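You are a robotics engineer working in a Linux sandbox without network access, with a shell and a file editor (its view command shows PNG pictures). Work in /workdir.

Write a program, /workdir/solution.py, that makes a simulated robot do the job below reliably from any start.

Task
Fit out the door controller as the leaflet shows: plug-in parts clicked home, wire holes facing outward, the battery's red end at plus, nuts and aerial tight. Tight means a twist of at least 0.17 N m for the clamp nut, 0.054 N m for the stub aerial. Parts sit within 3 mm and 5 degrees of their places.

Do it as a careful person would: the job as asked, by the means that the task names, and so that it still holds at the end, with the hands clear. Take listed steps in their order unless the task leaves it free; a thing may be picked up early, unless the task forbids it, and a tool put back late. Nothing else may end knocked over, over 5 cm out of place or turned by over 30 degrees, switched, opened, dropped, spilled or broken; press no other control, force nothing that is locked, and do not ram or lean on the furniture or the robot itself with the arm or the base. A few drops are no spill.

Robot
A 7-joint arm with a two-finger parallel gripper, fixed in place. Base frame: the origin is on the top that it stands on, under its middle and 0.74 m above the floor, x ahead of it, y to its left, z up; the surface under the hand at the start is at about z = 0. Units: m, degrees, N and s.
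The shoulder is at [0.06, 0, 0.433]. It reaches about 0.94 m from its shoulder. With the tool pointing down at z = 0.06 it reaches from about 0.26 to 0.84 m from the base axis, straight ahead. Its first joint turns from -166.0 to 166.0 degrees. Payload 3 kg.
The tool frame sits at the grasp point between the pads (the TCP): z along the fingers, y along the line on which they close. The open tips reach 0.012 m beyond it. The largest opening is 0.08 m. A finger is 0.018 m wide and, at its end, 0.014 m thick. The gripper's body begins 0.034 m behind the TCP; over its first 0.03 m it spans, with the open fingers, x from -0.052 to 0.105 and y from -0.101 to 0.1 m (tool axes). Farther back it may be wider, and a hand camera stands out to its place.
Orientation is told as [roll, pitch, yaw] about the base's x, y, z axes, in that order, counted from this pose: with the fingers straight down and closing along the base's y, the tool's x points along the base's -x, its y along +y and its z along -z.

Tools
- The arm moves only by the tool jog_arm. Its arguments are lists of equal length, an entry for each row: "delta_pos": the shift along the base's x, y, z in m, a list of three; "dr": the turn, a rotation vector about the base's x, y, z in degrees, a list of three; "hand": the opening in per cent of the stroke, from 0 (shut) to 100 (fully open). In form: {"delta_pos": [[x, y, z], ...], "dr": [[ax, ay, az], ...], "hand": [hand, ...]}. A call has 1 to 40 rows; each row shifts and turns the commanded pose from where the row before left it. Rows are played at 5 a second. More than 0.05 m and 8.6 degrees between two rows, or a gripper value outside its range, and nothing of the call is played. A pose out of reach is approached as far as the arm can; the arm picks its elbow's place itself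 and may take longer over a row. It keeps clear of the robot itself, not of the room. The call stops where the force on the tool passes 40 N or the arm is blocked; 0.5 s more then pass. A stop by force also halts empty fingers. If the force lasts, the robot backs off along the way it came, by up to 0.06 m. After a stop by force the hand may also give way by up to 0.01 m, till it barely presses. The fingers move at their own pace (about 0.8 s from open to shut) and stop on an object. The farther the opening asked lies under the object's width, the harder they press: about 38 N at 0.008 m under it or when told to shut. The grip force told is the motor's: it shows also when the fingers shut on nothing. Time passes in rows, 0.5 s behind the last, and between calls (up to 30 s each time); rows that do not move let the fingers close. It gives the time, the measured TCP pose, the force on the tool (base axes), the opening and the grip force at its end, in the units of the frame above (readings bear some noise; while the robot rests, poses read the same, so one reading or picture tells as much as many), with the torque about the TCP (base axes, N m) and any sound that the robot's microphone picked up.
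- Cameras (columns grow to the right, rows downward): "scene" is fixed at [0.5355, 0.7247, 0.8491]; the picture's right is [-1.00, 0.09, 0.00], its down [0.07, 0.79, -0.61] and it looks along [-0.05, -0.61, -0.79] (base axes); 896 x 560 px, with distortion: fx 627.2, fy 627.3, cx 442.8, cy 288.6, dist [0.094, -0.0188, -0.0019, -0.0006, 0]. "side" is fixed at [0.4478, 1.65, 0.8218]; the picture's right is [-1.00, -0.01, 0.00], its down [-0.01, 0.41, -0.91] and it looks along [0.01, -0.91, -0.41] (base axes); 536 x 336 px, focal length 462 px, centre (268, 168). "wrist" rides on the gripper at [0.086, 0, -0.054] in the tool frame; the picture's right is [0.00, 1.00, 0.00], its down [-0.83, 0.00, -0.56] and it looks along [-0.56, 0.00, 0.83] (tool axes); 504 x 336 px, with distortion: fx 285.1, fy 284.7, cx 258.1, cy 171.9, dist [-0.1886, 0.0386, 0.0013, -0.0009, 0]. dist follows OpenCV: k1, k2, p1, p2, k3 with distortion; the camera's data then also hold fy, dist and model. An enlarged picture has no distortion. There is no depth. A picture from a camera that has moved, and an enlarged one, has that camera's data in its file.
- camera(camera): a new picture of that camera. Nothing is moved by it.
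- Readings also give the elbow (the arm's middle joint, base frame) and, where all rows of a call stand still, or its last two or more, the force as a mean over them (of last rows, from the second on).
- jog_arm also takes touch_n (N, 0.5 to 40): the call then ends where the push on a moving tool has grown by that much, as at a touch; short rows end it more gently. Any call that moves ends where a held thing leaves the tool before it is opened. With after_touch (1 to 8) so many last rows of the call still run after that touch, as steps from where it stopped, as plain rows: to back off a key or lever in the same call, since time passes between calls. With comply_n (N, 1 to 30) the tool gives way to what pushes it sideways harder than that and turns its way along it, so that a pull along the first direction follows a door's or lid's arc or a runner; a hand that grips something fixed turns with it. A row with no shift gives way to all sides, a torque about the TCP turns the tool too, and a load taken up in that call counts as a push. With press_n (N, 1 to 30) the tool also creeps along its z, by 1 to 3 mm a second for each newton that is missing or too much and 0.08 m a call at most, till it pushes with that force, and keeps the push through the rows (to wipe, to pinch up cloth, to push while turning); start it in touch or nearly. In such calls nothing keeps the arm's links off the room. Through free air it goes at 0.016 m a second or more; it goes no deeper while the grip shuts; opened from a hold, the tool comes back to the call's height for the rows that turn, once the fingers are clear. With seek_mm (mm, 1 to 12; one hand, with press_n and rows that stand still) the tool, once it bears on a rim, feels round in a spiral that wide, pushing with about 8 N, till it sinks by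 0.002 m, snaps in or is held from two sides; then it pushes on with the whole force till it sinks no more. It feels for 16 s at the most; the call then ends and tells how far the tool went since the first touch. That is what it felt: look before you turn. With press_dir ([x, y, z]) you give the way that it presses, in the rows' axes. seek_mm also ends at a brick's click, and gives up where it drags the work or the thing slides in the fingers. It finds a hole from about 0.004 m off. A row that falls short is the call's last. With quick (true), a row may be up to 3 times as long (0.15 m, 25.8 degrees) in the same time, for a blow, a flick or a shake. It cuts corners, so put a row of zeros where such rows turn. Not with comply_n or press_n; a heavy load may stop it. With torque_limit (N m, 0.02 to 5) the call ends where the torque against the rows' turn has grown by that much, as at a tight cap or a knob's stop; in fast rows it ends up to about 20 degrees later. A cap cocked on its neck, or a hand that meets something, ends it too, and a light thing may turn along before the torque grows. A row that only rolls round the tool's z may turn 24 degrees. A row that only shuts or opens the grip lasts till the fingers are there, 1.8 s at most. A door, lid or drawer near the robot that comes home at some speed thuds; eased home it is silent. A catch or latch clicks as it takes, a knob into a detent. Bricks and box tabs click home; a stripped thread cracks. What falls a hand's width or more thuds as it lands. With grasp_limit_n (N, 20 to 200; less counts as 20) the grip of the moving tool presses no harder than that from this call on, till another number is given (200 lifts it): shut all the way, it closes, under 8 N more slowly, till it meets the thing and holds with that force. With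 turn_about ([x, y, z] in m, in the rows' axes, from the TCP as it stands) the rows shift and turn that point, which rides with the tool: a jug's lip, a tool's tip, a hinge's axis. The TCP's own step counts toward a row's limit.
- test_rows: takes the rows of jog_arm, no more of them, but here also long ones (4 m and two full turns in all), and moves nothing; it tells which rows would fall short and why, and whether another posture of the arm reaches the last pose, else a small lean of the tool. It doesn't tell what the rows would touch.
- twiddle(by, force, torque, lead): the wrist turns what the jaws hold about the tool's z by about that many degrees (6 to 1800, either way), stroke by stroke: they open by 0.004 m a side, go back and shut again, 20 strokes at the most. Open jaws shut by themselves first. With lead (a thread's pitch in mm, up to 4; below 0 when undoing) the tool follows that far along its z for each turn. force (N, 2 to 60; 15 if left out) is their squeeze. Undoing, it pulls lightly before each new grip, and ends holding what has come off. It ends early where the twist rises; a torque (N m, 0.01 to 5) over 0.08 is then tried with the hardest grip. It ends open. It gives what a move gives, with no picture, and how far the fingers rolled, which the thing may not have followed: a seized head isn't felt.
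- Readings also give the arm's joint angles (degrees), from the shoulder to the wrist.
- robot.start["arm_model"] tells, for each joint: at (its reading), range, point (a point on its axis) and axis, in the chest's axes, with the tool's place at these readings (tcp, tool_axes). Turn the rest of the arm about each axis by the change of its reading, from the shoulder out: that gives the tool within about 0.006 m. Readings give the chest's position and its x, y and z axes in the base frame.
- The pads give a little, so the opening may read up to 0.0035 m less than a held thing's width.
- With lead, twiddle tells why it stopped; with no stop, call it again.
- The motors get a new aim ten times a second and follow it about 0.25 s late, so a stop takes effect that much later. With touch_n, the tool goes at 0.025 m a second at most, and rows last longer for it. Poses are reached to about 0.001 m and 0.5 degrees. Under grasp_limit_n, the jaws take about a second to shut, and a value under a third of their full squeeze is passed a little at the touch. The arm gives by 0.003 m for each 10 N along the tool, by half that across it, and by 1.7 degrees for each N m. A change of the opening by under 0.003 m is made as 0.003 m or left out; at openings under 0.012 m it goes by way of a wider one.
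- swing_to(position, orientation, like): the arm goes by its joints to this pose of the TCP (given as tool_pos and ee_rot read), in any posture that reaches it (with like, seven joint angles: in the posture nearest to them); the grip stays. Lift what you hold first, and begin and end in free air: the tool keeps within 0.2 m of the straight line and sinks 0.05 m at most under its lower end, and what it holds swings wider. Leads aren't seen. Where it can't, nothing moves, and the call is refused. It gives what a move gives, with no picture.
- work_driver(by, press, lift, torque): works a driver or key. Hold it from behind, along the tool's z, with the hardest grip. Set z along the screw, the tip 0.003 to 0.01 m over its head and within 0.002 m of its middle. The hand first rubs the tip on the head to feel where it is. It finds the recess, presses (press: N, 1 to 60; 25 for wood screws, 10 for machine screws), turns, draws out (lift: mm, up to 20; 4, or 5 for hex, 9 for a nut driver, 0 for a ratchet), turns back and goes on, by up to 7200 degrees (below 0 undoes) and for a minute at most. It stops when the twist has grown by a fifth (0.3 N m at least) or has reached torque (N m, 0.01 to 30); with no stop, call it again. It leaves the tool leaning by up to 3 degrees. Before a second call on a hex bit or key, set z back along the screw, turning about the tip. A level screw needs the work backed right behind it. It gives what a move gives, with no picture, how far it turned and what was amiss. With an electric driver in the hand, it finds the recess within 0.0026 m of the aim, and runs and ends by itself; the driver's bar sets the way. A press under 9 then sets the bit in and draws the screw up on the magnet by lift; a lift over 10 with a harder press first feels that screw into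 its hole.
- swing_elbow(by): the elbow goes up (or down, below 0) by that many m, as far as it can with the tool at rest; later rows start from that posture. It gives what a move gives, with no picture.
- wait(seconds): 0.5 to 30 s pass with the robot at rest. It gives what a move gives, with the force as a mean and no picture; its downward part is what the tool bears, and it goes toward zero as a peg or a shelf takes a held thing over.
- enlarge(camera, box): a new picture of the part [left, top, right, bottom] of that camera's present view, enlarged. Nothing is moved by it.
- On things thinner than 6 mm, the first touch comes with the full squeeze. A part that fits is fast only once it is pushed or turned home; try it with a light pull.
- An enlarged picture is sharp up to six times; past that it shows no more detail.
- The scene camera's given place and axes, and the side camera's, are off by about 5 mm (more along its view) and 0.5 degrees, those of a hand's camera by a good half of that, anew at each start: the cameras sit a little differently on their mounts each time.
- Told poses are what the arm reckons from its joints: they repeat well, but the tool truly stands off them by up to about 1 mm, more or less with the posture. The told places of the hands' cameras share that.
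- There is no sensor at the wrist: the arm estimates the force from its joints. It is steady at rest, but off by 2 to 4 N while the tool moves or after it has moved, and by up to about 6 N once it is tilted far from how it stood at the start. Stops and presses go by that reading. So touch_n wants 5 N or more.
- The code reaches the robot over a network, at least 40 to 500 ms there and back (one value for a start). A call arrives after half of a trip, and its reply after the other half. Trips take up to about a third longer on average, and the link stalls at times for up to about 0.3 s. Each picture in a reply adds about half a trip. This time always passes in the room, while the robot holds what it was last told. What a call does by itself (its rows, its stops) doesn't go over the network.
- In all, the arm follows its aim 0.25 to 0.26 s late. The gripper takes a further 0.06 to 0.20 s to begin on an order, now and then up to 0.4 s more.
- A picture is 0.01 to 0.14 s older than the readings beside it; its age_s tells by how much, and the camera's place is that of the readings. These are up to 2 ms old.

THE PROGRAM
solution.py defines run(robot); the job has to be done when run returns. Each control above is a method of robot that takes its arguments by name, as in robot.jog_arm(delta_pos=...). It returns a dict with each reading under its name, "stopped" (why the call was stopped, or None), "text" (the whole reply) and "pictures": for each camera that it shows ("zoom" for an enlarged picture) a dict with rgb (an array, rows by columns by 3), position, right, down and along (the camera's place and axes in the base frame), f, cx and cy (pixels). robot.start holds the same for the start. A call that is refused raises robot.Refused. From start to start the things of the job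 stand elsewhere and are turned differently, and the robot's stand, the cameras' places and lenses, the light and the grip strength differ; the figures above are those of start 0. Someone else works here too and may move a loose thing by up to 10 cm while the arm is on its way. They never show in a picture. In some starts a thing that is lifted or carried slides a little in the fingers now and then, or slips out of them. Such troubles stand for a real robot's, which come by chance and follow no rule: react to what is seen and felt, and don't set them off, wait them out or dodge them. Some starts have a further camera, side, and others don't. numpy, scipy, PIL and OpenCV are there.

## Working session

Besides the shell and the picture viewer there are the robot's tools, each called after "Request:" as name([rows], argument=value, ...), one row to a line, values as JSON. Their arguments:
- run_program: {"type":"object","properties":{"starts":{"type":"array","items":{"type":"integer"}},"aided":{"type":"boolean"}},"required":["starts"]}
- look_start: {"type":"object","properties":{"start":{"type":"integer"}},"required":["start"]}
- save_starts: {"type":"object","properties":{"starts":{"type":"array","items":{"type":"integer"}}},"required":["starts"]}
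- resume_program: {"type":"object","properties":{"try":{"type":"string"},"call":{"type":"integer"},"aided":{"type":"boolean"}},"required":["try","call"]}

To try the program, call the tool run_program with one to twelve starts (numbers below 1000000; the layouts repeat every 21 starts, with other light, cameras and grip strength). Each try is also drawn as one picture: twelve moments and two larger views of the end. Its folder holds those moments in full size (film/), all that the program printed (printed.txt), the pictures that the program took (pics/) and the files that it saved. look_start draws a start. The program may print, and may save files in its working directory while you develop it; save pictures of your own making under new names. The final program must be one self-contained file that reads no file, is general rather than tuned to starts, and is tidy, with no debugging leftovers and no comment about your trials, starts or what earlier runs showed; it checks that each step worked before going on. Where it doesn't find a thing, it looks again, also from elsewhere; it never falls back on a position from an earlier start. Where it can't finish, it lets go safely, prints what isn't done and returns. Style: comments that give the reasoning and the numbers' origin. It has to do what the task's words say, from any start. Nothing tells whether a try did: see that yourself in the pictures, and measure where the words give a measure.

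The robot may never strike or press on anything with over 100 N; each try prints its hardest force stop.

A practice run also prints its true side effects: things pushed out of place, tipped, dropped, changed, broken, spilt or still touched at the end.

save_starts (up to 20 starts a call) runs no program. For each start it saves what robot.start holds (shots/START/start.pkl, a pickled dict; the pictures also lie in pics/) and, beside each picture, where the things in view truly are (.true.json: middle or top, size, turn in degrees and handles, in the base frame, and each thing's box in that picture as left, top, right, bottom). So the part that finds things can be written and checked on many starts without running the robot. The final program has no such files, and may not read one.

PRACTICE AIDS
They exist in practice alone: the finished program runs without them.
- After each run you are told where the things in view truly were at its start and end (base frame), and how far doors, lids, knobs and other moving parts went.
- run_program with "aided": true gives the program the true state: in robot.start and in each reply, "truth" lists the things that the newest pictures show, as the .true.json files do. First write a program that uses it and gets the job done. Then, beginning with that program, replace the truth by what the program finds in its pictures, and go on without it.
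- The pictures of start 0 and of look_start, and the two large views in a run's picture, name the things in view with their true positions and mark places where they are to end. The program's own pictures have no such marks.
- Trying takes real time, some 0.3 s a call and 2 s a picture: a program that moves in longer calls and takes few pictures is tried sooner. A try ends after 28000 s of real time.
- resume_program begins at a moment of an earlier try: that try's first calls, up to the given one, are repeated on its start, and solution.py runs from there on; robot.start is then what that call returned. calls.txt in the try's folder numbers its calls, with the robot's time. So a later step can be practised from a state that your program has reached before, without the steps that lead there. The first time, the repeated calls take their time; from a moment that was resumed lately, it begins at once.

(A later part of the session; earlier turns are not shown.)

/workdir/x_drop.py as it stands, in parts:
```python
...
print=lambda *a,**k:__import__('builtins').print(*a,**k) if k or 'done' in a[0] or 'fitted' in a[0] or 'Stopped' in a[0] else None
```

Request:
run_program(starts=[1,3,4,5,6,9,11,13,14,19], aided=true)

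```text
start 1: the program ran to its end; ended at 2499 s after 1661 calls; force stops 0; side effects: none; picture: runs/025_start1/film.png
truly, at the start (base frame, m): standby battery middle [0.573, -0.212, 0.036], turned -45.0 degrees; battery clamp middle [0.8, -0.225, 0.013], turned -59.0 degrees; orange terminal plug middle [0.269, 0.141, 0.02], turned -45.0 degrees; green terminal plug middle [0.144, 0.314, 0.008], turned -77.0 degrees; blue terminal plug middle [0.224, 0.224, 0.016], turned -46.0 degrees; grey terminal plug middle [0.189, 0.085, 0.016], turned -97.0 degrees; lock relay middle [0.36, 0.233, 0.019], turned 125.0 degrees; lock relay middle [0.407, 0.197, 0.019], turned 48.0 degrees; purple plug-in fuse middle [0.172, 0.243, 0.012], turned -102.0 degrees; red plug-in fuse middle [0.297, 0.178, 0.011], turned 93.0 degrees; speech card middle [0.381, 0.155, 0.024], turned -45.0 degrees; radio module middle [0.734, -0.263, 0.018], turned 110.0 degrees; clamp nut middle [0.673, -0.232, 0.016], turned -73.0 degrees; clamp nut middle [0.708, -0.332, 0.016], turned 83.0 degrees; stub aerial middle [0.728, -0.191, 0.041], turned -45.0 degrees; controller chassis middle [0.449, -0.046, 0.046], turned -45.0 degrees
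truly, at the end (base frame, m): standby battery middle [0.513, -0.11, 0.04], turned -46.0 degrees; battery clamp middle [0.498, -0.122, 0.069], turned 138.0 degrees; orange terminal plug middle [0.323, 0.001, 0.032], turned -45.0 degrees; green terminal plug middle [0.145, -0.061, 0.008], turned -30.0 degrees; blue terminal plug middle [0.384, -0.06, 0.032], turned -45.0 degrees; grey terminal plug middle [0.418, -0.095, 0.032], turned -45.0 degrees; lock relay middle [0.363, 0.029, 0.036], turned 135.0 degrees; lock relay middle [0.395, -0.003, 0.036], turned 135.0 degrees; purple plug-in fuse middle [0.429, -0.037, 0.03], turned -45.0 degrees; red plug-in fuse middle [0.456, -0.064, 0.03], turned -45.0 degrees; speech card middle [0.41, 0.064, 0.036], turned 135.0 degrees; radio module middle [0.454, 0.02, 0.029], turned 135.0 degrees; clamp nut middle [0.673, -0.232, 0.016], turned -73.0 degrees; clamp nut middle [0.709, -0.333, 0.016], turned 83.0 degrees; stub aerial middle [0.498, -0.021, 0.06], turned -164.0 degrees; controller chassis middle [0.449, -0.046, 0.046], turned -45.0 degrees
truly, parts that move: brown postal box back wall turns from 90 (shut) to 0 (open) degrees: -0 at the start, -0 to -0 on the way, -0 at the end
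Not done: green plug, battery clamp, clamp nut, clamp nut

start 3: the program ran to its end; ended at 3321 s after 1841 calls; force stops 3, the hardest at 120 N; side effects: none; picture: runs/025_start3/film.png
truly, at the start (base frame, m): standby battery middle [0.431, -0.071, 0.036], turned -45.0 degrees; battery clamp middle [0.377, -0.192, 0.005], turned -80.0 degrees; orange terminal plug middle [0.127, 0.283, 0.02], turned -45.0 degrees; green terminal plug middle [-0.006, 0.324, 0.016], turned 97.0 degrees; blue terminal plug middle [0.031, 0.397, 0.012], turned -34.0 degrees; grey terminal plug middle [0.069, 0.287, 0.016], turned 146.0 degrees; lock relay middle [0.06, 0.426, 0.016], turned -26.0 degrees; lock relay middle [0.215, 0.392, 0.019], turned 48.0 degrees; purple plug-in fuse middle [-0.034, 0.285, 0.011], turned -162.0 degrees; red plug-in fuse middle [0.454, 0.133, 0.011], turned -89.0 degrees; speech card middle [0.24, 0.296, 0.024], turned -45.0 degrees; radio module middle [0.623, -0.223, 0.01], turned -77.0 degrees; clamp nut middle [0.516, -0.106, 0.016], turned -45.0 degrees; clamp nut middle [0.619, -0.132, 0.016], turned -27.0 degrees; stub aerial middle [0.587, -0.05, 0.041], turned -45.0 degrees; controller kit board middle [0.322, 0.11, 0.009], turned -45.0 degrees
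truly, at the end (base frame, m): standby battery middle [0.431, -0.071, 0.036], turned -45.0 degrees; battery clamp middle [0.377, -0.192, 0.005], turned -80.0 degrees; orange terminal plug middle [0.181, 0.142, 0.032], turned -45.0 degrees; green terminal plug middle [0.211, 0.113, 0.032], turned -45.0 degrees; blue terminal plug middle [0.243, 0.081, 0.032], turned -45.0 degrees; grey terminal plug middle [0.278, 0.046, 0.032], turned -45.0 degrees; lock relay middle [0.221, 0.17, 0.036], turned 135.0 degrees; lock relay middle [0.254, 0.137, 0.036], turned 135.0 degrees; purple plug-in fuse middle [0.288, 0.104, 0.03], turned 135.0 degrees; red plug-in fuse middle [0.185, 0.042, 0.007], turned 10.0 degrees; speech card middle [0.24, 0.296, 0.024], turned -45.0 degrees; radio module middle [0.024, 0.446, 0.02], turned 30.0 degrees; clamp nut middle [0.516, -0.106, 0.016], turned -45.0 degrees; clamp nut middle [0.619, -0.132, 0.016], turned -27.0 degrees; stub aerial middle [0.587, -0.05, 0.041], turned -45.0 degrees; orange t-shirt middle [0.181, 0.596, 0.038], its own corners (two of the hem, then the upper outer ends) [[0.14, 0.528, 0.003], [0.195, 0.622, 0.002], [0.238, 0.453, 0.012], [0.111, 0.594, 0.001]], the middle of its top edge [0.302, 0.656, 0.004], 14% lying open
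Stopped: TimeoutError('cap')
Not done: red fuse, radio module, speech card, battery, battery clamp, clamp nut, clamp nut, stub aerial

start 4: the program ran to its end; ended at 3321 s after 2294 calls; force stops 2, the hardest at 57 N; side effects: none; picture: runs/025_start4/film.png
truly, at the start (base frame, m): standby battery middle [0.283, -0.078, 0.036], turned -135.0 degrees; battery clamp middle [0.323, -0.288, 0.013], turned 28.0 degrees; orange terminal plug middle [0.625, 0.209, 0.016], turned -42.0 degrees; green terminal plug middle [0.705, 0.353, 0.016], turned 117.0 degrees; blue terminal plug middle [0.67, 0.292, 0.017], turned -148.0 degrees; grey terminal plug middle [0.616, 0.307, 0.016], turned 122.0 degrees; lock relay middle [0.423, 0.363, 0.011], turned 8.0 degrees; lock relay middle [0.745, 0.307, 0.019], turned 81.0 degrees; purple plug-in fuse middle [0.649, 0.034, 0.011], turned -179.0 degrees; red plug-in fuse middle [0.778, 0.075, 0.003], turned 67.0 degrees; speech card middle [0.65, 0.114, 0.024], turned -135.0 degrees; radio module middle [0.215, -0.342, 0.01], turned -14.0 degrees; clamp nut middle [0.248, -0.163, 0.016], turned -135.0 degrees; clamp nut middle [0.26, -0.254, 0.016], turned -59.0 degrees; stub aerial middle [0.304, -0.233, 0.041], turned -135.0 degrees; controller leaflet middle [0.634, -0.17, 0.133], turned -133.0 degrees
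truly, at the end (base frame, m): standby battery middle [0.386, -0.019, 0.04], turned -135.0 degrees; battery clamp middle [0.377, -0.011, 0.069], turned 62.0 degrees; orange terminal plug middle [0.496, 0.172, 0.032], turned -135.0 degrees; green terminal plug middle [0.466, 0.143, 0.032], turned -135.0 degrees; blue terminal plug middle [0.435, 0.111, 0.032], turned -135.0 degrees; grey terminal plug middle [0.4, 0.076, 0.032], turned -135.0 degrees; lock relay middle [0.491, 0.099, 0.036], turned -135.0 degrees; lock relay middle [0.524, 0.132, 0.036], turned -136.0 degrees; purple plug-in fuse middle [0.457, 0.066, 0.03], turned -136.0 degrees; red plug-in fuse middle [0.43, 0.039, 0.03], turned 45.0 degrees; speech card middle [0.558, 0.085, 0.036], turned 45.0 degrees; radio module middle [0.515, 0.041, 0.029], turned -135.0 degrees; clamp nut middle [0.395, 0.251, 0.008], turned -2.0 degrees; clamp nut middle [0.356, -0.004, 0.072], turned 12.0 degrees; stub aerial middle [0.297, 0.349, 0.007], turned -178.0 degrees; side rail middle [0.45, 0.264, -0.172], turned 45.0 degrees
Stopped: TimeoutError('cap')
Not done: clamp nut, clamp nut, stub aerial

start 5: the program ran to its end; ended at 3035 s after 1841 calls; force stops 2, the hardest at 40 N; side effects: none; picture: runs/025_start5/film.png
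truly, at the start (base frame, m): standby battery middle [0.255, 0.145, 0.036], turned -90.0 degrees; battery clamp middle [0.22, 0.035, 0.013], turned -90.0 degrees; orange terminal plug middle [0.314, 0.611, 0.016], turned -129.0 degrees; green terminal plug middle [0.256, 0.757, 0.013], turned 46.0 degrees; blue terminal plug middle [0.305, 0.655, 0.016], turned -103.0 degrees; grey terminal plug middle [0.191, 0.622, 0.016], turned 101.0 degrees; lock relay middle [0.182, 0.726, 0.019], turned 153.0 degrees; lock relay middle [0.345, 0.719, 0.019], turned 136.0 degrees; purple plug-in fuse middle [0.387, 0.667, 0.011], turned 89.0 degrees; red plug-in fuse middle [0.303, 0.736, 0.011], turned 101.0 degrees; speech card middle [0.379, 0.54, 0.024], turned -90.0 degrees; radio module middle [0.419, 0.126, 0.018], turned -58.0 degrees; clamp nut middle [0.274, 0.068, 0.016], turned 7.0 degrees; clamp nut middle [0.27, -0.012, 0.016], turned -165.0 degrees; stub aerial middle [0.38, 0.05, 0.041], turned -90.0 degrees; controller chassis middle [0.285, 0.35, 0.046], turned -90.0 degrees
truly, at the end (base frame, m): standby battery middle [0.285, 0.26, 0.04], turned -90.0 degrees; battery clamp middle [0.106, 0.41, 0.01], turned 90.0 degrees; orange terminal plug middle [0.229, 0.473, 0.032], turned -90.0 degrees; green terminal plug middle [0.229, 0.431, 0.032], turned -90.0 degrees; blue terminal plug middle [0.229, 0.386, 0.032], turned -90.0 degrees; grey terminal plug middle [0.229, 0.337, 0.032], turned -90.0 degrees; lock relay middle [0.277, 0.418, 0.036], turned -90.0 degrees; lock relay middle [0.277, 0.464, 0.036], turned 90.0 degrees; purple plug-in fuse middle [0.277, 0.37, 0.03], turned 90.0 degrees; red plug-in fuse middle [0.277, 0.332, 0.03], turned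 -90.0 degrees; speech card middle [0.335, 0.455, 0.036], turned -90.0 degrees; radio module middle [0.335, 0.393, 0.029], turned -90.0 degrees; clamp nut middle [0.274, 0.068, 0.016], turned 7.0 degrees; clamp nut middle [0.27, -0.012, 0.016], turned -165.0 degrees; stub aerial middle [0.337, 0.333, 0.06], turned -76.0 degrees; controller chassis middle [0.285, 0.35, 0.046], turned -90.0 degrees
Not done: battery clamp, clamp nut, clamp nut

start 6: the program ran to its end; ended at 3159 s after 1899 calls; force stops 2, the hardest at 45 N; side effects: none; picture: runs/025_start6/film.png
truly, at the start (base frame, m): standby battery middle [0.255, -0.155, 0.036], turned -90.0 degrees; battery clamp middle [0.373, -0.365, 0.011], turned -147.0 degrees; orange terminal plug middle [0.269, 0.355, 0.016], turned -149.0 degrees; green terminal plug middle [0.163, 0.467, 0.008], turned 177.0 degrees; blue terminal plug middle [0.327, 0.411, 0.016], turned -45.0 degrees; grey terminal plug middle [0.173, 0.335, 0.016], turned 129.0 degrees; lock relay middle [0.448, 0.473, 0.011], turned -49.0 degrees; lock relay middle [0.285, 0.496, 0.011], turned -27.0 degrees; purple plug-in fuse middle [0.431, 0.201, 0.011], turned 91.0 degrees; red plug-in fuse middle [0.214, 0.493, 0.003], turned -15.0 degrees; speech card middle [0.379, 0.24, 0.024], turned -90.0 degrees; radio module middle [0.171, -0.246, 0.018], turned 136.0 degrees; clamp nut middle [0.244, -0.279, 0.016], turned 60.0 degrees; clamp nut middle [0.299, -0.363, 0.011], turned 17.0 degrees; stub aerial middle [0.38, -0.25, 0.041], turned -90.0 degrees
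truly, at the end (base frame, m): standby battery middle [0.286, -0.041, 0.04], turned -90.0 degrees; battery clamp middle [0.302, -0.045, 0.069], turned 84.0 degrees; orange terminal plug middle [0.229, 0.172, 0.032], turned -90.0 degrees; green terminal plug middle [0.229, 0.13, 0.032], turned -90.0 degrees; blue terminal plug middle [0.158, 0.099, 0.011], turned -126.0 degrees; grey terminal plug middle [0.229, 0.036, 0.032], turned -90.0 degrees; lock relay middle [0.277, 0.117, 0.036], turned -90.0 degrees; lock relay middle [0.277, 0.163, 0.036], turned -89.0 degrees; purple plug-in fuse middle [0.278, 0.069, 0.03], turned 88.0 degrees; red plug-in fuse middle [0.277, 0.031, 0.03], turned 90.0 degrees; speech card middle [0.335, 0.154, 0.036], turned 90.0 degrees; radio module middle [0.304, 0.093, 0.029], turned -95.0 degrees; clamp nut middle [0.244, -0.279, 0.016], turned 60.0 degrees; clamp nut middle [0.299, -0.363, 0.011], turned 17.0 degrees; stub aerial middle [0.298, 0.084, 0.046], turned 92.0 degrees; yellow duster middle [0.567, -0.372, 0.021], its own corners [[0.652, -0.328, 0.001], [0.613, -0.416, 0.001], [0.617, -0.401, 0.003], [0.511, -0.282, 0.001]], 22% lying open
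Not done: blue plug, radio module, battery clamp, clamp nut, clamp nut, stub aerial

start 9: the program ran to its end; ended at 2745 s after 1791 calls; force stops 0; side effects: none; picture: runs/025_start9/film.png
truly, at the start (base frame, m): standby battery middle [0.255, -0.255, 0.036], turned -90.0 degrees; battery clamp middle [0.105, -0.194, 0.005], turned -35.0 degrees; orange terminal plug middle [0.311, 0.201, 0.016], turned -97.0 degrees; green terminal plug middle [0.178, 0.365, 0.011], turned 151.0 degrees; blue terminal plug middle [0.278, 0.36, 0.012], turned 123.0 degrees; grey terminal plug middle [0.258, 0.248, 0.016], turned -21.0 degrees; lock relay middle [0.352, 0.27, 0.019], turned 38.0 degrees; lock relay middle [0.18, 0.29, 0.019], turned -63.0 degrees; purple plug-in fuse middle [0.182, 0.234, 0.011], turned -17.0 degrees; red plug-in fuse middle [0.257, 0.313, 0.011], turned -99.0 degrees; speech card middle [0.379, 0.14, 0.024], turned -90.0 degrees; radio module middle [0.241, -0.346, 0.018], turned 158.0 degrees; clamp nut middle [0.301, -0.355, 0.016], turned -88.0 degrees; clamp nut middle [0.359, -0.396, 0.016], turned 172.0 degrees; stub aerial middle [0.38, -0.35, 0.041], turned -90.0 degrees; controller leaflet middle [0.579, -0.055, 0.133], turned -89.0 degrees
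truly, at the end (base frame, m): standby battery middle [0.284, -0.141, 0.04], turned -90.0 degrees; battery clamp middle [0.273, -0.146, 0.074], turned -93.0 degrees; orange terminal plug middle [0.228, 0.072, 0.032], turned -90.0 degrees; green terminal plug middle [0.228, 0.031, 0.032], turned -90.0 degrees; blue terminal plug middle [0.228, -0.015, 0.032], turned -90.0 degrees; grey terminal plug middle [0.228, -0.064, 0.032], turned -90.0 degrees; lock relay middle [0.276, 0.064, 0.036], turned -90.0 degrees; lock relay middle [0.278, 0.018, 0.037], turned -90.0 degrees; purple plug-in fuse middle [0.276, -0.03, 0.03], turned -90.0 degrees; red plug-in fuse middle [0.277, -0.068, 0.03], turned 90.0 degrees; speech card middle [0.334, 0.055, 0.036], turned -90.0 degrees; radio module middle [0.334, -0.007, 0.029], turned -90.0 degrees; clamp nut middle [0.301, -0.355, 0.016], turned -88.0 degrees; clamp nut middle [0.359, -0.396, 0.016], turned 172.0 degrees; stub aerial middle [0.336, -0.067, 0.06], turned -101.0 degrees; controller kit board middle [0.305, -0.05, 0.009], turned -90.0 degrees
Not done: battery clamp, clamp nut, clamp nut

start 11: the program ran to its end; ended at 3034 s after 1678 calls; force stops 1, the hardest at 55 N; side effects: none; picture: runs/025_start11/film.png
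truly, at the start (base frame, m): standby battery middle [0.071, -0.29, 0.036], turned -135.0 degrees; battery clamp middle [-0.067, -0.189, 0.005], turned -112.0 degrees; orange terminal plug middle [0.45, 0.027, 0.016], turned 13.0 degrees; green terminal plug middle [0.368, 0.236, 0.008], turned 0.0 degrees; blue terminal plug middle [0.504, 0.127, 0.016], turned 73.0 degrees; grey terminal plug middle [0.42, 0.077, 0.016], turned -77.0 degrees; lock relay middle [0.62, -0.031, 0.014], turned -6.0 degrees; lock relay middle [0.615, 0.11, 0.011], turned -72.0 degrees; purple plug-in fuse middle [0.581, 0.065, 0.008], turned -98.0 degrees; red plug-in fuse middle [0.474, 0.114, 0.011], turned 132.0 degrees; speech card middle [0.438, -0.098, 0.024], turned -135.0 degrees; radio module middle [-0.005, -0.482, 0.018], turned -42.0 degrees; clamp nut middle [0.05, -0.389, 0.016], turned 69.0 degrees; clamp nut middle [-0.005, -0.416, 0.016], turned -135.0 degrees; stub aerial middle [0.092, -0.445, 0.041], turned -135.0 degrees; controller leaflet middle [0.419, -0.384, 0.133], turned -137.0 degrees
truly, at the end (base frame, m): standby battery middle [0.173, -0.229, 0.04], turned -135.0 degrees; battery clamp middle [0.173, -0.23, 0.069], turned -134.0 degrees; orange terminal plug middle [0.284, -0.04, 0.032], turned -135.0 degrees; green terminal plug middle [0.255, -0.069, 0.032], turned -135.0 degrees; blue terminal plug middle [0.223, -0.101, 0.032], turned -135.0 degrees; grey terminal plug middle [0.188, -0.136, 0.032], turned -135.0 degrees; lock relay middle [0.28, -0.112, 0.036], turned 44.0 degrees; lock relay middle [0.312, -0.08, 0.036], turned 45.0 degrees; purple plug-in fuse middle [0.246, -0.146, 0.03], turned 44.0 degrees; red plug-in fuse middle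 [0.219, -0.173, 0.03], turned 45.0 degrees; speech card middle [0.347, -0.127, 0.036], turned 45.0 degrees; radio module middle [0.303, -0.171, 0.029], turned -135.0 degrees; clamp nut middle [0.177, -0.221, 0.082], turned -57.0 degrees; clamp nut middle [0.198, -0.205, 0.088], turned 67.0 degrees; stub aerial middle [0.306, -0.34, 0.007], turned -56.0 degrees; controller leaflet middle [0.419, -0.384, 0.133], turned -137.0 degrees
Not done: clamp nut, stub aerial

start 13: the program ran to its end; ended at 2880 s after 1768 calls; force stops 0; side effects: none; picture: runs/025_start13/film.png
truly, at the start (base frame, m): standby battery middle [0.071, -0.29, 0.036], turned -135.0 degrees; battery clamp middle [-0.044, -0.356, 0.013], turned -134.0 degrees; orange terminal plug middle [0.438, 0.003, 0.016], turned -139.0 degrees; green terminal plug middle [0.492, 0.244, 0.008], turned -125.0 degrees; blue terminal plug middle [0.484, 0.074, 0.02], turned -135.0 degrees; grey terminal plug middle [0.365, 0.075, 0.017], turned -174.0 degrees; lock relay middle [0.6, 0.13, 0.011], turned 90.0 degrees; lock relay middle [0.409, 0.103, 0.019], turned -150.0 degrees; purple plug-in fuse middle [0.516, -0.125, 0.003], turned -51.0 degrees; red plug-in fuse middle [0.395, 0.153, 0.011], turned 111.0 degrees; speech card middle [0.438, -0.098, 0.024], turned -135.0 degrees; radio module middle [0.152, -0.539, 0.01], turned -10.0 degrees; clamp nut middle [0.039, -0.432, 0.016], turned -16.0 degrees; clamp nut middle [0.01, -0.471, 0.016], turned -89.0 degrees; stub aerial middle [0.092, -0.445, 0.041], turned -135.0 degrees; orange t-shirt middle [0.742, -0.059, 0.044], its own corners (two of the hem, then the upper outer ends) [[0.67, 0.001, 0.004], [0.763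, -0.053, 0.002], [0.594, -0.093, 0.012], [0.736, 0.032, 0.001]], the middle of its top edge [0.798, -0.16, 0.004], 12% lying open
truly, at the end (base frame, m): standby battery middle [0.173, -0.231, 0.04], turned -135.0 degrees; battery clamp middle [0.163, -0.282, 0.046], turned 46.0 degrees; orange terminal plug middle [0.284, -0.041, 0.032], turned -135.0 degrees; green terminal plug middle [0.255, -0.07, 0.032], turned -135.0 degrees; blue terminal plug middle [0.223, -0.102, 0.032], turned -137.0 degrees; grey terminal plug middle [0.188, -0.137, 0.032], turned -135.0 degrees; lock relay middle [0.279, -0.113, 0.036], turned 45.0 degrees; lock relay middle [0.312, -0.081, 0.036], turned -135.0 degrees; purple plug-in fuse middle [0.245, -0.147, 0.03], turned 45.0 degrees; red plug-in fuse middle [0.219, -0.174, 0.03], turned -135.0 degrees; speech card middle [0.347, -0.128, 0.036], turned -135.0 degrees; radio module middle [0.303, -0.172, 0.029], turned 45.0 degrees; clamp nut middle [0.039, -0.432, 0.016], turned -16.0 degrees; clamp nut middle [0.01, -0.471, 0.016], turned -89.0 degrees; stub aerial middle [0.249, -0.196, 0.027], turned -120.0 degrees; controller chassis middle [0.237, -0.167, 0.046], turned -135.0 degrees
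Not done: battery clamp, clamp nut, clamp nut, stub aerial

start 14: the program ran to its end; ended at 2465 s after 1729 calls; force stops 2, the hardest at 45 N; side effects: none; picture: runs/025_start14/film.png
truly, at the start (base frame, m): standby battery middle [0.318, -0.042, 0.036], turned -135.0 degrees; battery clamp middle [0.216, -0.095, 0.013], turned -135.0 degrees; orange terminal plug middle [0.695, 0.278, 0.016], turned -23.0 degrees; green terminal plug middle [0.719, 0.461, 0.008], turned -102.0 degrees; blue terminal plug middle [0.795, 0.353, 0.012], turned 52.0 degrees; grey terminal plug middle [0.637, 0.366, 0.016], turned -64.0 degrees; lock relay middle [0.723, 0.349, 0.019], turned -149.0 degrees; lock relay middle [0.798, 0.113, 0.011], turned -68.0 degrees; purple plug-in fuse middle [0.829, 0.228, 0.011], turned 41.0 degrees; red plug-in fuse middle [0.681, 0.423, 0.011], turned 0.0 degrees; speech card middle [0.685, 0.149, 0.024], turned -135.0 degrees; radio module middle [0.276, -0.297, 0.01], turned -43.0 degrees; clamp nut middle [0.296, -0.16, 0.016], turned 124.0 degrees; clamp nut middle [0.242, -0.168, 0.016], turned -135.0 degrees; stub aerial middle [0.339, -0.198, 0.041], turned -135.0 degrees; controller leaflet middle [0.676, -0.139, 0.133], turned -135.0 degrees
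truly, at the end (base frame, m): standby battery middle [0.42, 0.019, 0.04], turned -135.0 degrees; battery clamp middle [0.406, 0.029, 0.069], turned -138.0 degrees; orange terminal plug middle [0.532, 0.208, 0.032], turned -135.0 degrees; green terminal plug middle [0.502, 0.179, 0.032], turned -135.0 degrees; blue terminal plug middle [0.47, 0.147, 0.032], turned -135.0 degrees; grey terminal plug middle [0.436, 0.112, 0.032], turned -135.0 degrees; lock relay middle [0.559, 0.168, 0.036], turned 45.0 degrees; lock relay middle [0.528, 0.135, 0.037], turned 45.0 degrees; purple plug-in fuse middle [0.493, 0.102, 0.03], turned 45.0 degrees; red plug-in fuse middle [0.466, 0.075, 0.03], turned -135.0 degrees; speech card middle [0.594, 0.121, 0.036], turned 45.0 degrees; radio module middle [0.55, 0.077, 0.029], turned 45.0 degrees; clamp nut middle [0.296, -0.16, 0.016], turned 124.0 degrees; clamp nut middle [0.242, -0.168, 0.016], turned -135.0 degrees; stub aerial middle [0.509, 0.033, 0.06], turned 16.0 degrees; controller chassis middle [0.484, 0.082, 0.046], turned -135.0 degrees
Not done: battery clamp, clamp nut, clamp nut

start 19: the program ran to its end; ended at 3037 s after 2005 calls; force stops 1, the hardest at 40 N; side effects: none; picture: runs/025_start19/film.png
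truly, at the start (base frame, m): standby battery middle [0.255, 0.145, 0.036], turned -90.0 degrees; battery clamp middle [0.214, 0.051, 0.013], turned -3.0 degrees; orange terminal plug middle [0.29, 0.61, 0.02], turned -90.0 degrees; green terminal plug middle [0.187, 0.67, 0.016], turned 24.0 degrees; blue terminal plug middle [0.116, 0.745, 0.008], turned 112.0 degrees; grey terminal plug middle [0.081, 0.569, 0.008], turned 94.0 degrees; lock relay middle [0.396, 0.733, 0.019], turned 22.0 degrees; lock relay middle [0.263, 0.687, 0.019], turned -167.0 degrees; purple plug-in fuse middle [0.206, 0.734, 0.011], turned -164.0 degrees; red plug-in fuse middle [0.54, 0.565, 0.003], turned -168.0 degrees; speech card middle [0.379, 0.54, 0.024], turned -90.0 degrees; radio module middle [0.432, 0.122, 0.018], turned -63.0 degrees; clamp nut middle [0.29, 0.06, 0.016], turned -90.0 degrees; clamp nut middle [0.318, 0.003, 0.016], turned -99.0 degrees; stub aerial middle [0.38, 0.05, 0.041], turned -90.0 degrees; controller leaflet middle [0.573, 0.319, 0.133], turned -90.0 degrees
truly, at the end (base frame, m): standby battery middle [0.284, 0.26, 0.04], turned -90.0 degrees; battery clamp middle [0.284, 0.261, 0.069], turned -91.0 degrees; orange terminal plug middle [0.229, 0.473, 0.032], turned -90.0 degrees; green terminal plug middle [0.229, 0.431, 0.032], turned -90.0 degrees; blue terminal plug middle [0.229, 0.386, 0.032], turned -90.0 degrees; grey terminal plug middle [0.229, 0.337, 0.032], turned -91.0 degrees; lock relay middle [0.277, 0.464, 0.036], turned 89.0 degrees; lock relay middle [0.278, 0.418, 0.036], turned -90.0 degrees; purple plug-in fuse middle [0.277, 0.37, 0.03], turned -90.0 degrees; red plug-in fuse middle [0.277, 0.332, 0.03], turned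 90.0 degrees; speech card middle [0.335, 0.455, 0.036], turned 91.0 degrees; radio module middle [0.335, 0.393, 0.029], turned -90.0 degrees; clamp nut middle [0.285, 0.295, 0.087], turned 89.0 degrees; clamp nut middle [0.285, 0.225, 0.087], turned -152.0 degrees; stub aerial middle [0.337, 0.333, 0.06], turned -32.0 degrees; controller chassis middle [0.285, 0.35, 0.046], turned -90.0 degrees
All parts are fitted.
```

```bash
cd /workdir && cat > st2.py <<'E'
import glob,re,sys
pat=sys.argv[1];allof=len(sys.argv)>2;tot={}
for d in sorted(glob.glob(f'runs/{pat}_start*')):
    cur=None
    for l in open(d+'/out.txt'):
        w=l.split()
        if len(w)<3: continue
        if w[2]=='DROP' and cur is None: cur=dict(n=w[0],t=int(w[1]),kind=' '.join(l[l.index('DROP')+5:l.index('[')].split()),off=l[l.index('['):].strip(),ev=[])
        elif cur is not None:
            if w[2]=='RECOVERED' and 'dropped' not in l: cur['ev'].append(' '.join(w[4:]).replace('the part ','')[:22]+'@'+w[0])
            if w[2]=='find_again' and w[-1]=='False': cur['ev'].append('NOTFOUND@'+w[0])
            if w[2]=='DROP': cur['ev'].append('DROP')
            if 'SNATCH' in l: cur['ev'].append('sn')
            if w[2]=='DRAG' and w[3]!='None': cur['ev'].append('drag')
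            if w[2] in('FITTED','FAILED','LEFT','TIME'):
                dt=int(w[1])-cur['t'];k=tot.setdefault(cur['kind'].split()[-1],[0,0]);k[0]+=1;k[1]+=w[2]!='FITTED'
                if allof or w[2]!='FITTED' or len([e for e in cur['ev'] if e not in('sn','DROP')])>1: print(d[5:],cur['n'],cur['kind'],cur['off'],w[2],dt,cur['ev'])
                cur=None
print(tot)
E
python3 st2.py 025
```

```text
025_start1 1412 battery clamp [-4. -2.  0.] FAILED 215 ['NOTFOUND@1588']
025_start11 1464 clamp nut [29. 28. -0.] FAILED 208 ['NOTFOUND@1616']
025_start11 1633 stub aerial [ 40. -15.  -0.] FAILED 90 ['there is no way to tak@1652', 'there is no way to tak@1665', 'there is no way to tak@1678']
025_start13 1336 battery clamp [ 3. -0. -0.] FAILED 257 ['NOTFOUND@1517']
025_start13 1532 stub aerial [-14.  66.  -0.] FAILED 360 ['the jaws missed the pa@1560', 'NOTFOUND@1768']
025_start14 193 red fuse [ 24. -12.   0.] FITTED 186 ['has slid too far betwe@269', 'slipped out of the fin@283']
025_start14 1333 battery clamp [-4.  1. -0.] FAILED 352 ['there is no way to tak@1429', 'there is no way to tak@1602', 'there is no way to tak@1630']
025_start3 225 red fuse [-96.  -6.  -0.] FAILED 444 ['sn', 'stopped on the way: ou@251', 'sn', 'stopped on the way: ou@264', 'drag', 'sn', 'stopped on the way: ou@294', 'sn', 'NOTFOUND@491']
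025_start3 707 grey plug [-9. 19. -0.] FITTED 572 ['the fingers met someth@742', 'the fingers met someth@767', 'the fingers met someth@791', 'the fingers met someth@815', 'the fingers met someth@839', 'the fingers met someth@865', 'has slid too far betwe@983']
025_start3 1086 blue plug [ -1. -25.  -0.] FITTED 268 ['has slid too far betwe@1169', 'has given way between @1212']
025_start3 1336 orange plug [-0. 16. -0.] FITTED 305 ['sn', 'has slid too far betwe@1443', 'has slid too far betwe@1477']
025_start3 1762 radio module [22. 15. -0.] TIME 115 []
025_start4 1048 radio module [-33.  10.  -0.] FITTED 247 ['slipped out of the fin@1081', 'has given way between @1204']
025_start4 1457 clamp nut [2. 3. 0.] FAILED 683 ['sn', 'sn', 'sn', 'sn', 'sn', 'sn', 'sn', 'sn', 'sn', 'sn', 'sn', 'sn', 'sn', 'sn', 'sn']
025_start4 1850 clamp nut [ 60. -24.  -0.] FAILED 315 ['DROP', 'NOTFOUND@2119']
025_start4 2137 stub aerial [-5. -2.  0.] TIME 179 ['sn', 'something is in the wa@2265']
025_start5 1504 battery clamp [ 30. -39.  -0.] FAILED 448 ['sn', 'sn', 'sn', 'sn', 'sn', 'sn', 'sn', 'sn', 'sn', 'sn', 'sn', 'sn']
025_start6 603 blue plug [-14. -26.  -0.] FAILED 173 ['sn', 'the fingers met someth@640', 'there is no way to tak@655', 'there is no way to tak@670', 'there is no way to tak@687']
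025_start6 969 relay [ 15. -18.  -0.] FITTED 192 ['slipped out of the fin@999', 'has given way between @1060']
025_start6 1107 radio module [ 1. -4. -0.] FAILED 253 ['NOTFOUND@1284']
025_start6 1486 battery clamp [ 2. -4. -0.] FAILED 296 ['NOTFOUND@1684']
025_start6 1719 stub aerial [-13.  48.   0.] FAILED 270 ['NOTFOUND@1899']
025_start9 1449 battery clamp [-3.  2. -0.] FAILED 188 ['NOTFOUND@1612']
{'fuse': [20, 1], 'plug': [38, 1], 'relay': [19, 0], 'module': [10, 2], 'card': [8, 0], 'battery': [9, 0], 'clamp': [9, 6], 'aerial': [9, 4], 'nut': [6, 3]}
```

```bash
cd /workdir; grep -n "force" runs/025_start3/texts.txt | grep -v "stopped: None" | grep -iE "passed|limit|40 N|[0-9]{2,3} N" | cut -c1-420 | grep -v "as much as was asked" | head; for d in runs/025_start*; do grep -h "hardest\|force limit\|passe" $d/texts.txt | grep -o "^[0-9]* [a-z_]* .\{0,60\}\|stopped: [^|]*" | grep -v "None" | paste - - | cut -c1-200 | head -5; done
```

```text
169:306 jog_arm {} [0. 0. 0.] 0.0 time_s: 588.7 | tool_pos: [0.2071, 0.0519, 0.0237] | ee_rot: [-0.1, -15.3, -159.9] | ft_force: [-0.3, 0.4, 1.1] | mean force: [-0.38, 1.89, 5.91] | ft_torque: [-0.06, -0.05, -0.04] | opening: 0.0227 | finger_force: 0.1 | joint angles: [33.1, 43.1, 4.4, 152.7, 125.2, 1.8, 71.3] | elbow: [0.2879, 0.156, 0.607] | joints allow a turn about the tool's z of: [50.0, -10.0] | chest position:
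170:307 jog_arm {'touch_n': 15} [ 0.   0.  44.4] 0.0 time_s: 591.4 | tool_pos: [0.2073, 0.0522, 0.0679] | ee_rot: [-0.1, -15.3, -159.9] | ft_force: [-1.3, -0.6, -1.5] | ft_torque: [0.03, -0.04, -0.04] | opening: 0.0154 | finger_force: 36.0 | joint angles: [18.4, 34.5, 17.3, 158.2, 120.2, -6.8, 74.4] | elbow: [0.2839, 0.0999, 0.6491] | joints allow a turn about the tool's z of: [50.0, -40.0] | chest position: [0.0001,
171:308 swing_to {} [0.]  time_s: 593.7 | tool_pos: [0.2086, 0.0528, 0.118] | ee_rot: [-0.2, -15.2, -159.8] | ft_force: [-0.2, 0.3, 0.3] | ft_torque: [-0.02, 0.07, 0.04] | opening: 0.0154 | finger_force: 35.9 | joint angles: [-0.7, 27.8, 31.2, 158.2, 137.9, -17.1, 51.5] | elbow: [0.2701, 0.0401, 0.68] | chest position: [0.0001, -0.0, 0.4329] | chest axes: [[1.0, 0.0, 0.0], [0.0, 1.0, 0.0], [0.0, 0.0, 1.0]] | stops so
172:310 swing_to {} [0.]  time_s: 595.8 | tool_pos: [0.3897, 0.0914, 0.1545] | ee_rot: [0.2, 11.7, -149.9] | ft_force: [-0.8, 0.0, -0.2] | ft_torque: [-0.02, -0.06, 0.0] | opening: 0.0154 | finger_force: 35.8 | joint angles: [10.0, 15.1, 18.3, 151.9, 114.6, -4.7, 62.0] | elbow: [0.211, 0.0528, 0.718] | chest position: [0.0001, -0.0, 0.4329] | chest axes: [[1.0, 0.0, 0.0], [0.0, 1.0, 0.0], [0.0, 0.0, 1.0]] | stops so 
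173:311 swing_to {} [0.]  time_s: 597.4 | tool_pos: [0.5169, 0.1592, 0.2765] | ee_rot: [2.3, 32.2, -134.6] | ft_force: [-2.7, -1.2, 0.4] | ft_torque: [0.1, -0.2, -0.07] | opening: 0.0154 | finger_force: 36.0 | joint angles: [16.2, 2.3, 10.0, 146.2, 88.8, 7.6, 74.6] | elbow: [0.146, 0.0401, 0.7461] | chest position: [0.0001, -0.0, 0.4329] | chest axes: [[1.0, 0.0, 0.0], [0.0, 1.0, 0.0], [0.0, 0.0, 1.0]] | stops so far
174:312 swing_to {} [0.]  time_s: 600.2 | tool_pos: [0.3733, -0.2702, 0.0683] | ee_rot: [0.0, -15.3, -120.2] | ft_force: [-0.7, 2.3, -0.1] | ft_torque: [-0.18, -0.05, 0.19] | opening: 0.0153 | finger_force: 35.5 | joint angles: [11.8, 44.2, -31.5, 141.6, 62.4, 7.7, 44.9] | elbow: [0.3339, 0.0131, 0.6111] | chest position: [0.0001, -0.0, 0.4329] | chest axes: [[1.0, -0.0001, 0.0], [0.0001, 1.0, 0.0], [0.0, 0.0, 1.0]] 
175:313 jog_arm {} [0. 0. 0.] 0.0 time_s: 601.3 | tool_pos: [0.3737, -0.2698, 0.0683] | ee_rot: [0.0, -15.2, -120.2] | ft_force: [-0.8, 2.2, -0.1] | mean force: [-0.77, 2.15, -0.1] | ft_torque: [-0.17, -0.07, 0.19] | opening: 0.0153 | finger_force: 36.0 | joint angles: [11.8, 44.1, -31.4, 141.6, 62.4, 7.6, 44.9] | elbow: [0.3339, 0.0131, 0.6111] | joints allow a turn about the tool's z of: [80.0, -360.0] | chest posi
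176:314 jog_arm {'touch_n': 6} [  0.   0. -44.] 0.0 time_s: 604.0 | tool_pos: [0.3738, -0.2694, 0.0242] | ee_rot: [0.0, -15.2, -120.2] | ft_force: [-0.8, 0.9, 2.3] | ft_torque: [0.0, -0.05, 0.06] | opening: 0.0153 | finger_force: 36.4 | joint angles: [3.1, 49.9, -22.3, 136.1, 67.7, 2.6, 40.0] | elbow: [0.352, -0.0159, 0.578] | joints allow a turn about the tool's z of: [80.0, -360.0] | chest position: [0.0001, -0.0, 
177:315 jog_arm {'touch_n': 5} [  0.   0. -16.] 0.0 time_s: 606.5 | tool_pos: [0.374, -0.2694, 0.0142] | ee_rot: [0.0, -15.2, -120.2] | ft_force: [-0.3, 1.2, 1.8] | ft_torque: [-0.04, 0.03, 0.09] | opening: 0.0153 | finger_force: 36.1 | joint angles: [1.3, 51.3, -20.5, 134.7, 68.6, 1.5, 39.0] | elbow: [0.356, -0.0218, 0.5699] | joints allow a turn about the tool's z of: [80.0, -360.0] | chest position: [0.0001, -0.0,
178:316 jog_arm {'touch_n': 5} [ 0.   0.  -6.1] 0.0 time_s: 607.8 | tool_pos: [0.3741, -0.2694, 0.0142] | ee_rot: [0.0, -15.2, -120.2] | ft_force: [0.2, 1.2, 1.8] | ft_torque: [0.01, 0.08, 0.08] | opening: 0.0153 | finger_force: 36.2 | joint angles: [1.3, 51.3, -20.5, 134.7, 68.6, 1.4, 39.0] | elbow: [0.356, -0.0218, 0.5699] | joints allow a turn about the tool's z of: [80.0, -360.0] | chest position: [0.0001, -0.0, 
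1214 jog_arm {'touch_n': 40} [  0.     0.   -12.47] 0.0 time_s: 2199.8 | 	1215 jog_arm {'touch_n': 15} [ 0.    0.   14.53] 0.0 time_s: 2201.3 | too
1216 jog_arm {'touch_n': 15} [ 0.    0.   34.45] 0.0 time_s: 2203.5 | too	1217 jog_arm {} [0. 0. 0.] 0.0 time_s: 2204.6 | tool_pos: [0.3154, -0.182
1218 jog_arm {'touch_n': 15} [ 0.  0. 20.] 0.0 time_s: 2206.5 | tool_pos:	1219 jog_arm {'touch_n': 15} [ 0.    0.   36.43] 0.0 time_s: 2209.2 | too
1220 swing_to {} [0.]  time_s: 2212.1 | tool_pos: [0.3049, -0.2103, 0.2778	1222 swing_to {} [0.]  time_s: 2216.6 | tool_pos: [0.2843, -0.2325, 0.1463
1224 swing_to {} [0.]  time_s: 2219.4 | tool_pos: [0.3596, -0.2156, 0.1418	1226 jog_arm {} [0. 0. 0.] 60.0 time_s: 2223.9 | tool_pos: [0.3594, -0.21
919 jog_arm {'touch_n': 14} [  0.     0.   -21.26] 0.0 time_s: 1333.0 | 	920 jog_arm {'touch_n': 24} [ -0.    -0.56 -15.28] 0.0 time_s: 1335.1 | 
921 jog_arm {'touch_n': 34} [ -0.    -0.55 -17.98] 0.0 time_s: 1337.6 | 	922 jog_arm {'touch_n': 40} [ -0.    -0.55 -21.28] 0.0 time_s: 1340.3 | 
923 jog_arm {'touch_n': 15} [0.   0.   4.22] 0.0 time_s: 1341.1 | tool_p	925 jog_arm {'touch_n': 10} [-0.96 -1.22  0.  ] 0.0 time_s: 1342.3 | too
926 jog_arm {'touch_n': 14} [  0.   0. -16.] 0.0 time_s: 1345.0 | tool_p	927 jog_arm {'touch_n': 24} [ 0.    0.   -9.68] 0.0 time_s: 1347.3 | too
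928 jog_arm {} [0. 0. 0.] 25.124999999999996 time_s: 1348.8 | tool_pos: 	929 jog_arm {'touch_n': 15} [ 0.    0.   36.05] 25.124999999999996 time_
1212 jog_arm {'touch_n': 24} [  0.     0.   -13.61] 0.0 time_s: 1718.2 | 	1213 jog_arm {'touch_n': 34} [ -0.43  -0.54 -12.11] 0.0 time_s: 1720.8 | 
1214 jog_arm {} [0. 0. 0.] 37.25 time_s: 1721.7 | tool_pos: [0.3352, 0.39	1215 jog_arm {'touch_n': 15} [ 0.   0.  39.4] 37.25 time_s: 1723.9 | tool
1216 jog_arm {} [0. 0. 0.] 16.5 time_s: 1731.1 | tool_pos: [0.3347, 0.392	1217 swing_to {} [0.]  time_s: 1733.5 | tool_pos: [0.3023, 0.3758, 0.3999]
1218 swing_to {} [0.]  time_s: 1736.1 | tool_pos: [0.3795, 0.5391, 0.0759]	1220 jog_arm {} [-0.39  0.7   0.  ] 16.5 time_s: 1737.2 | tool_pos: [0.37
1221 jog_arm {'touch_n': 7} [  0.     0.   -42.84] 16.5 time_s: 1739.5 | 	1223 jog_arm {} [0. 0. 0.] 0.0 time_s: 1741.0 | tool_pos: [0.3808, 0.5403
306 jog_arm {} [0. 0. 0.] 0.0 time_s: 588.7 | tool_pos: [0.2071, 0.0519,	307 jog_arm {'touch_n': 15} [ 0.   0.  44.4] 0.0 time_s: 591.4 | tool_po
308 swing_to {} [0.]  time_s: 593.7 | tool_pos: [0.2086, 0.0528, 0.118] |	310 swing_to {} [0.]  time_s: 595.8 | tool_pos: [0.3897, 0.0914, 0.1545] 
311 swing_to {} [0.]  time_s: 597.4 | tool_pos: [0.5169, 0.1592, 0.2765] 	312 swing_to {} [0.]  time_s: 600.2 | tool_pos: [0.3733, -0.2702, 0.0683]
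313 jog_arm {} [0. 0. 0.] 0.0 time_s: 601.3 | tool_pos: [0.3737, -0.2698	314 jog_arm {'touch_n': 6} [  0.   0. -44.] 0.0 time_s: 604.0 | tool_pos
315 jog_arm {'touch_n': 5} [  0.   0. -16.] 0.0 time_s: 606.5 | tool_pos	316 jog_arm {'touch_n': 5} [ 0.   0.  -6.1] 0.0 time_s: 607.8 | tool_pos
1395 jog_arm {'touch_n': 7} [  0.     0.   -66.99] 35.0 time_s: 1970.7 | 	1396 jog_arm {'touch_n': 7} [ -0.19  -0.02 -15.01] 35.0 time_s: 1971.6 | 
1397 jog_arm {'touch_n': 7} [ -0.09  -0.82 -14.11] 35.0 time_s: 1972.5 | 	1398 jog_arm {} [0.  0.  0.5] 35.0 time_s: 1973.3 | tool_pos: [0.4215, -0
1399 jog_arm {'touch_n': 15} [ 0.    0.   51.89] 35.0 time_s: 1976.1 | to	1400 jog_arm {'touch_n': 15} [ 0.    0.   27.31] 35.0 time_s: 1978.0 | to
1401 swing_to {} [0.]  time_s: 1980.0 | tool_pos: [0.4768, 0.001, 0.2853] 	1403 jog_arm {} [0. 0. 0.] 100.0 time_s: 1982.3 | tool_pos: [0.4769, 0.00
1404 swing_to {} [0.]  time_s: 1984.0 | tool_pos: [0.4526, -0.1408, 0.2829	1409 swing_to {} [0.]  time_s: 1986.7 | tool_pos: [0.4405, -0.1165, 0.1471
1257 jog_arm {'touch_n': 40} [  0.     0.   -14.26] 0.0 time_s: 1991.0 | 	1258 jog_arm {'touch_n': 15} [ 0.    0.   15.34] 0.0 time_s: 1992.5 | too
1259 jog_arm {'touch_n': 15} [ 0.    0.   32.96] 0.0 time_s: 1994.6 | too	1260 swing_to {} [0.]  time_s: 1996.0 | tool_pos: [0.3495, 0.3937, 0.1051]
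1261 swing_to {} [0.]  time_s: 1997.8 | tool_pos: [0.1051, 0.4112, 0.1056]	1262 swing_to {} [0.]  time_s: 1998.8 | tool_pos: [0.1053, 0.4109, 0.0768]
1263 jog_arm {} [0. 0. 0.] 0.0 time_s: 1999.7 | tool_pos: [0.1055, 0.4109	1264 jog_arm {'touch_n': 6} [  0.   0. -44.] 0.0 time_s: 2002.2 | tool_po
1265 jog_arm {'touch_n': 5} [  0.   0. -16.] 0.0 time_s: 2004.9 | tool_po	1266 jog_arm {} [0.  0.  0.4] 0.0 time_s: 2005.8 | tool_pos: [0.1055, 0.4
745 jog_arm {'touch_n': 40} [  0.     0.   -20.31] 0.0 time_s: 1313.2 | 	746 jog_arm {} [0. 0. 0.] 43.125 time_s: 1314.4 | tool_pos: [0.2287, 0.1
747 jog_arm {'touch_n': 15} [ 0.    0.   25.58] 43.125 time_s: 1316.4 | 	748 jog_arm {} [0. 0. 0.] 30.0 time_s: 1321.3 | tool_pos: [0.2283, 0.129
749 jog_arm {'touch_n': 15} [ 0.    0.   14.55] 30.0 time_s: 1322.8 | to	750 swing_to {} [0.]  time_s: 1325.7 | tool_pos: [0.3657, 0.37, 0.3286] |
751 swing_to {} [0.]  time_s: 1329.2 | tool_pos: [0.2962, 0.2565, 0.1618]	752 swing_to {} [0.]  time_s: 1332.7 | tool_pos: [0.2622, 0.349, 0.0744] 
754 jog_arm {} [-1.7  -0.24  0.  ] 30.0 time_s: 1334.3 | tool_pos: [0.26	755 jog_arm {'touch_n': 7} [  0.     0.   -46.47] 30.0 time_s: 1337.1 | 
```

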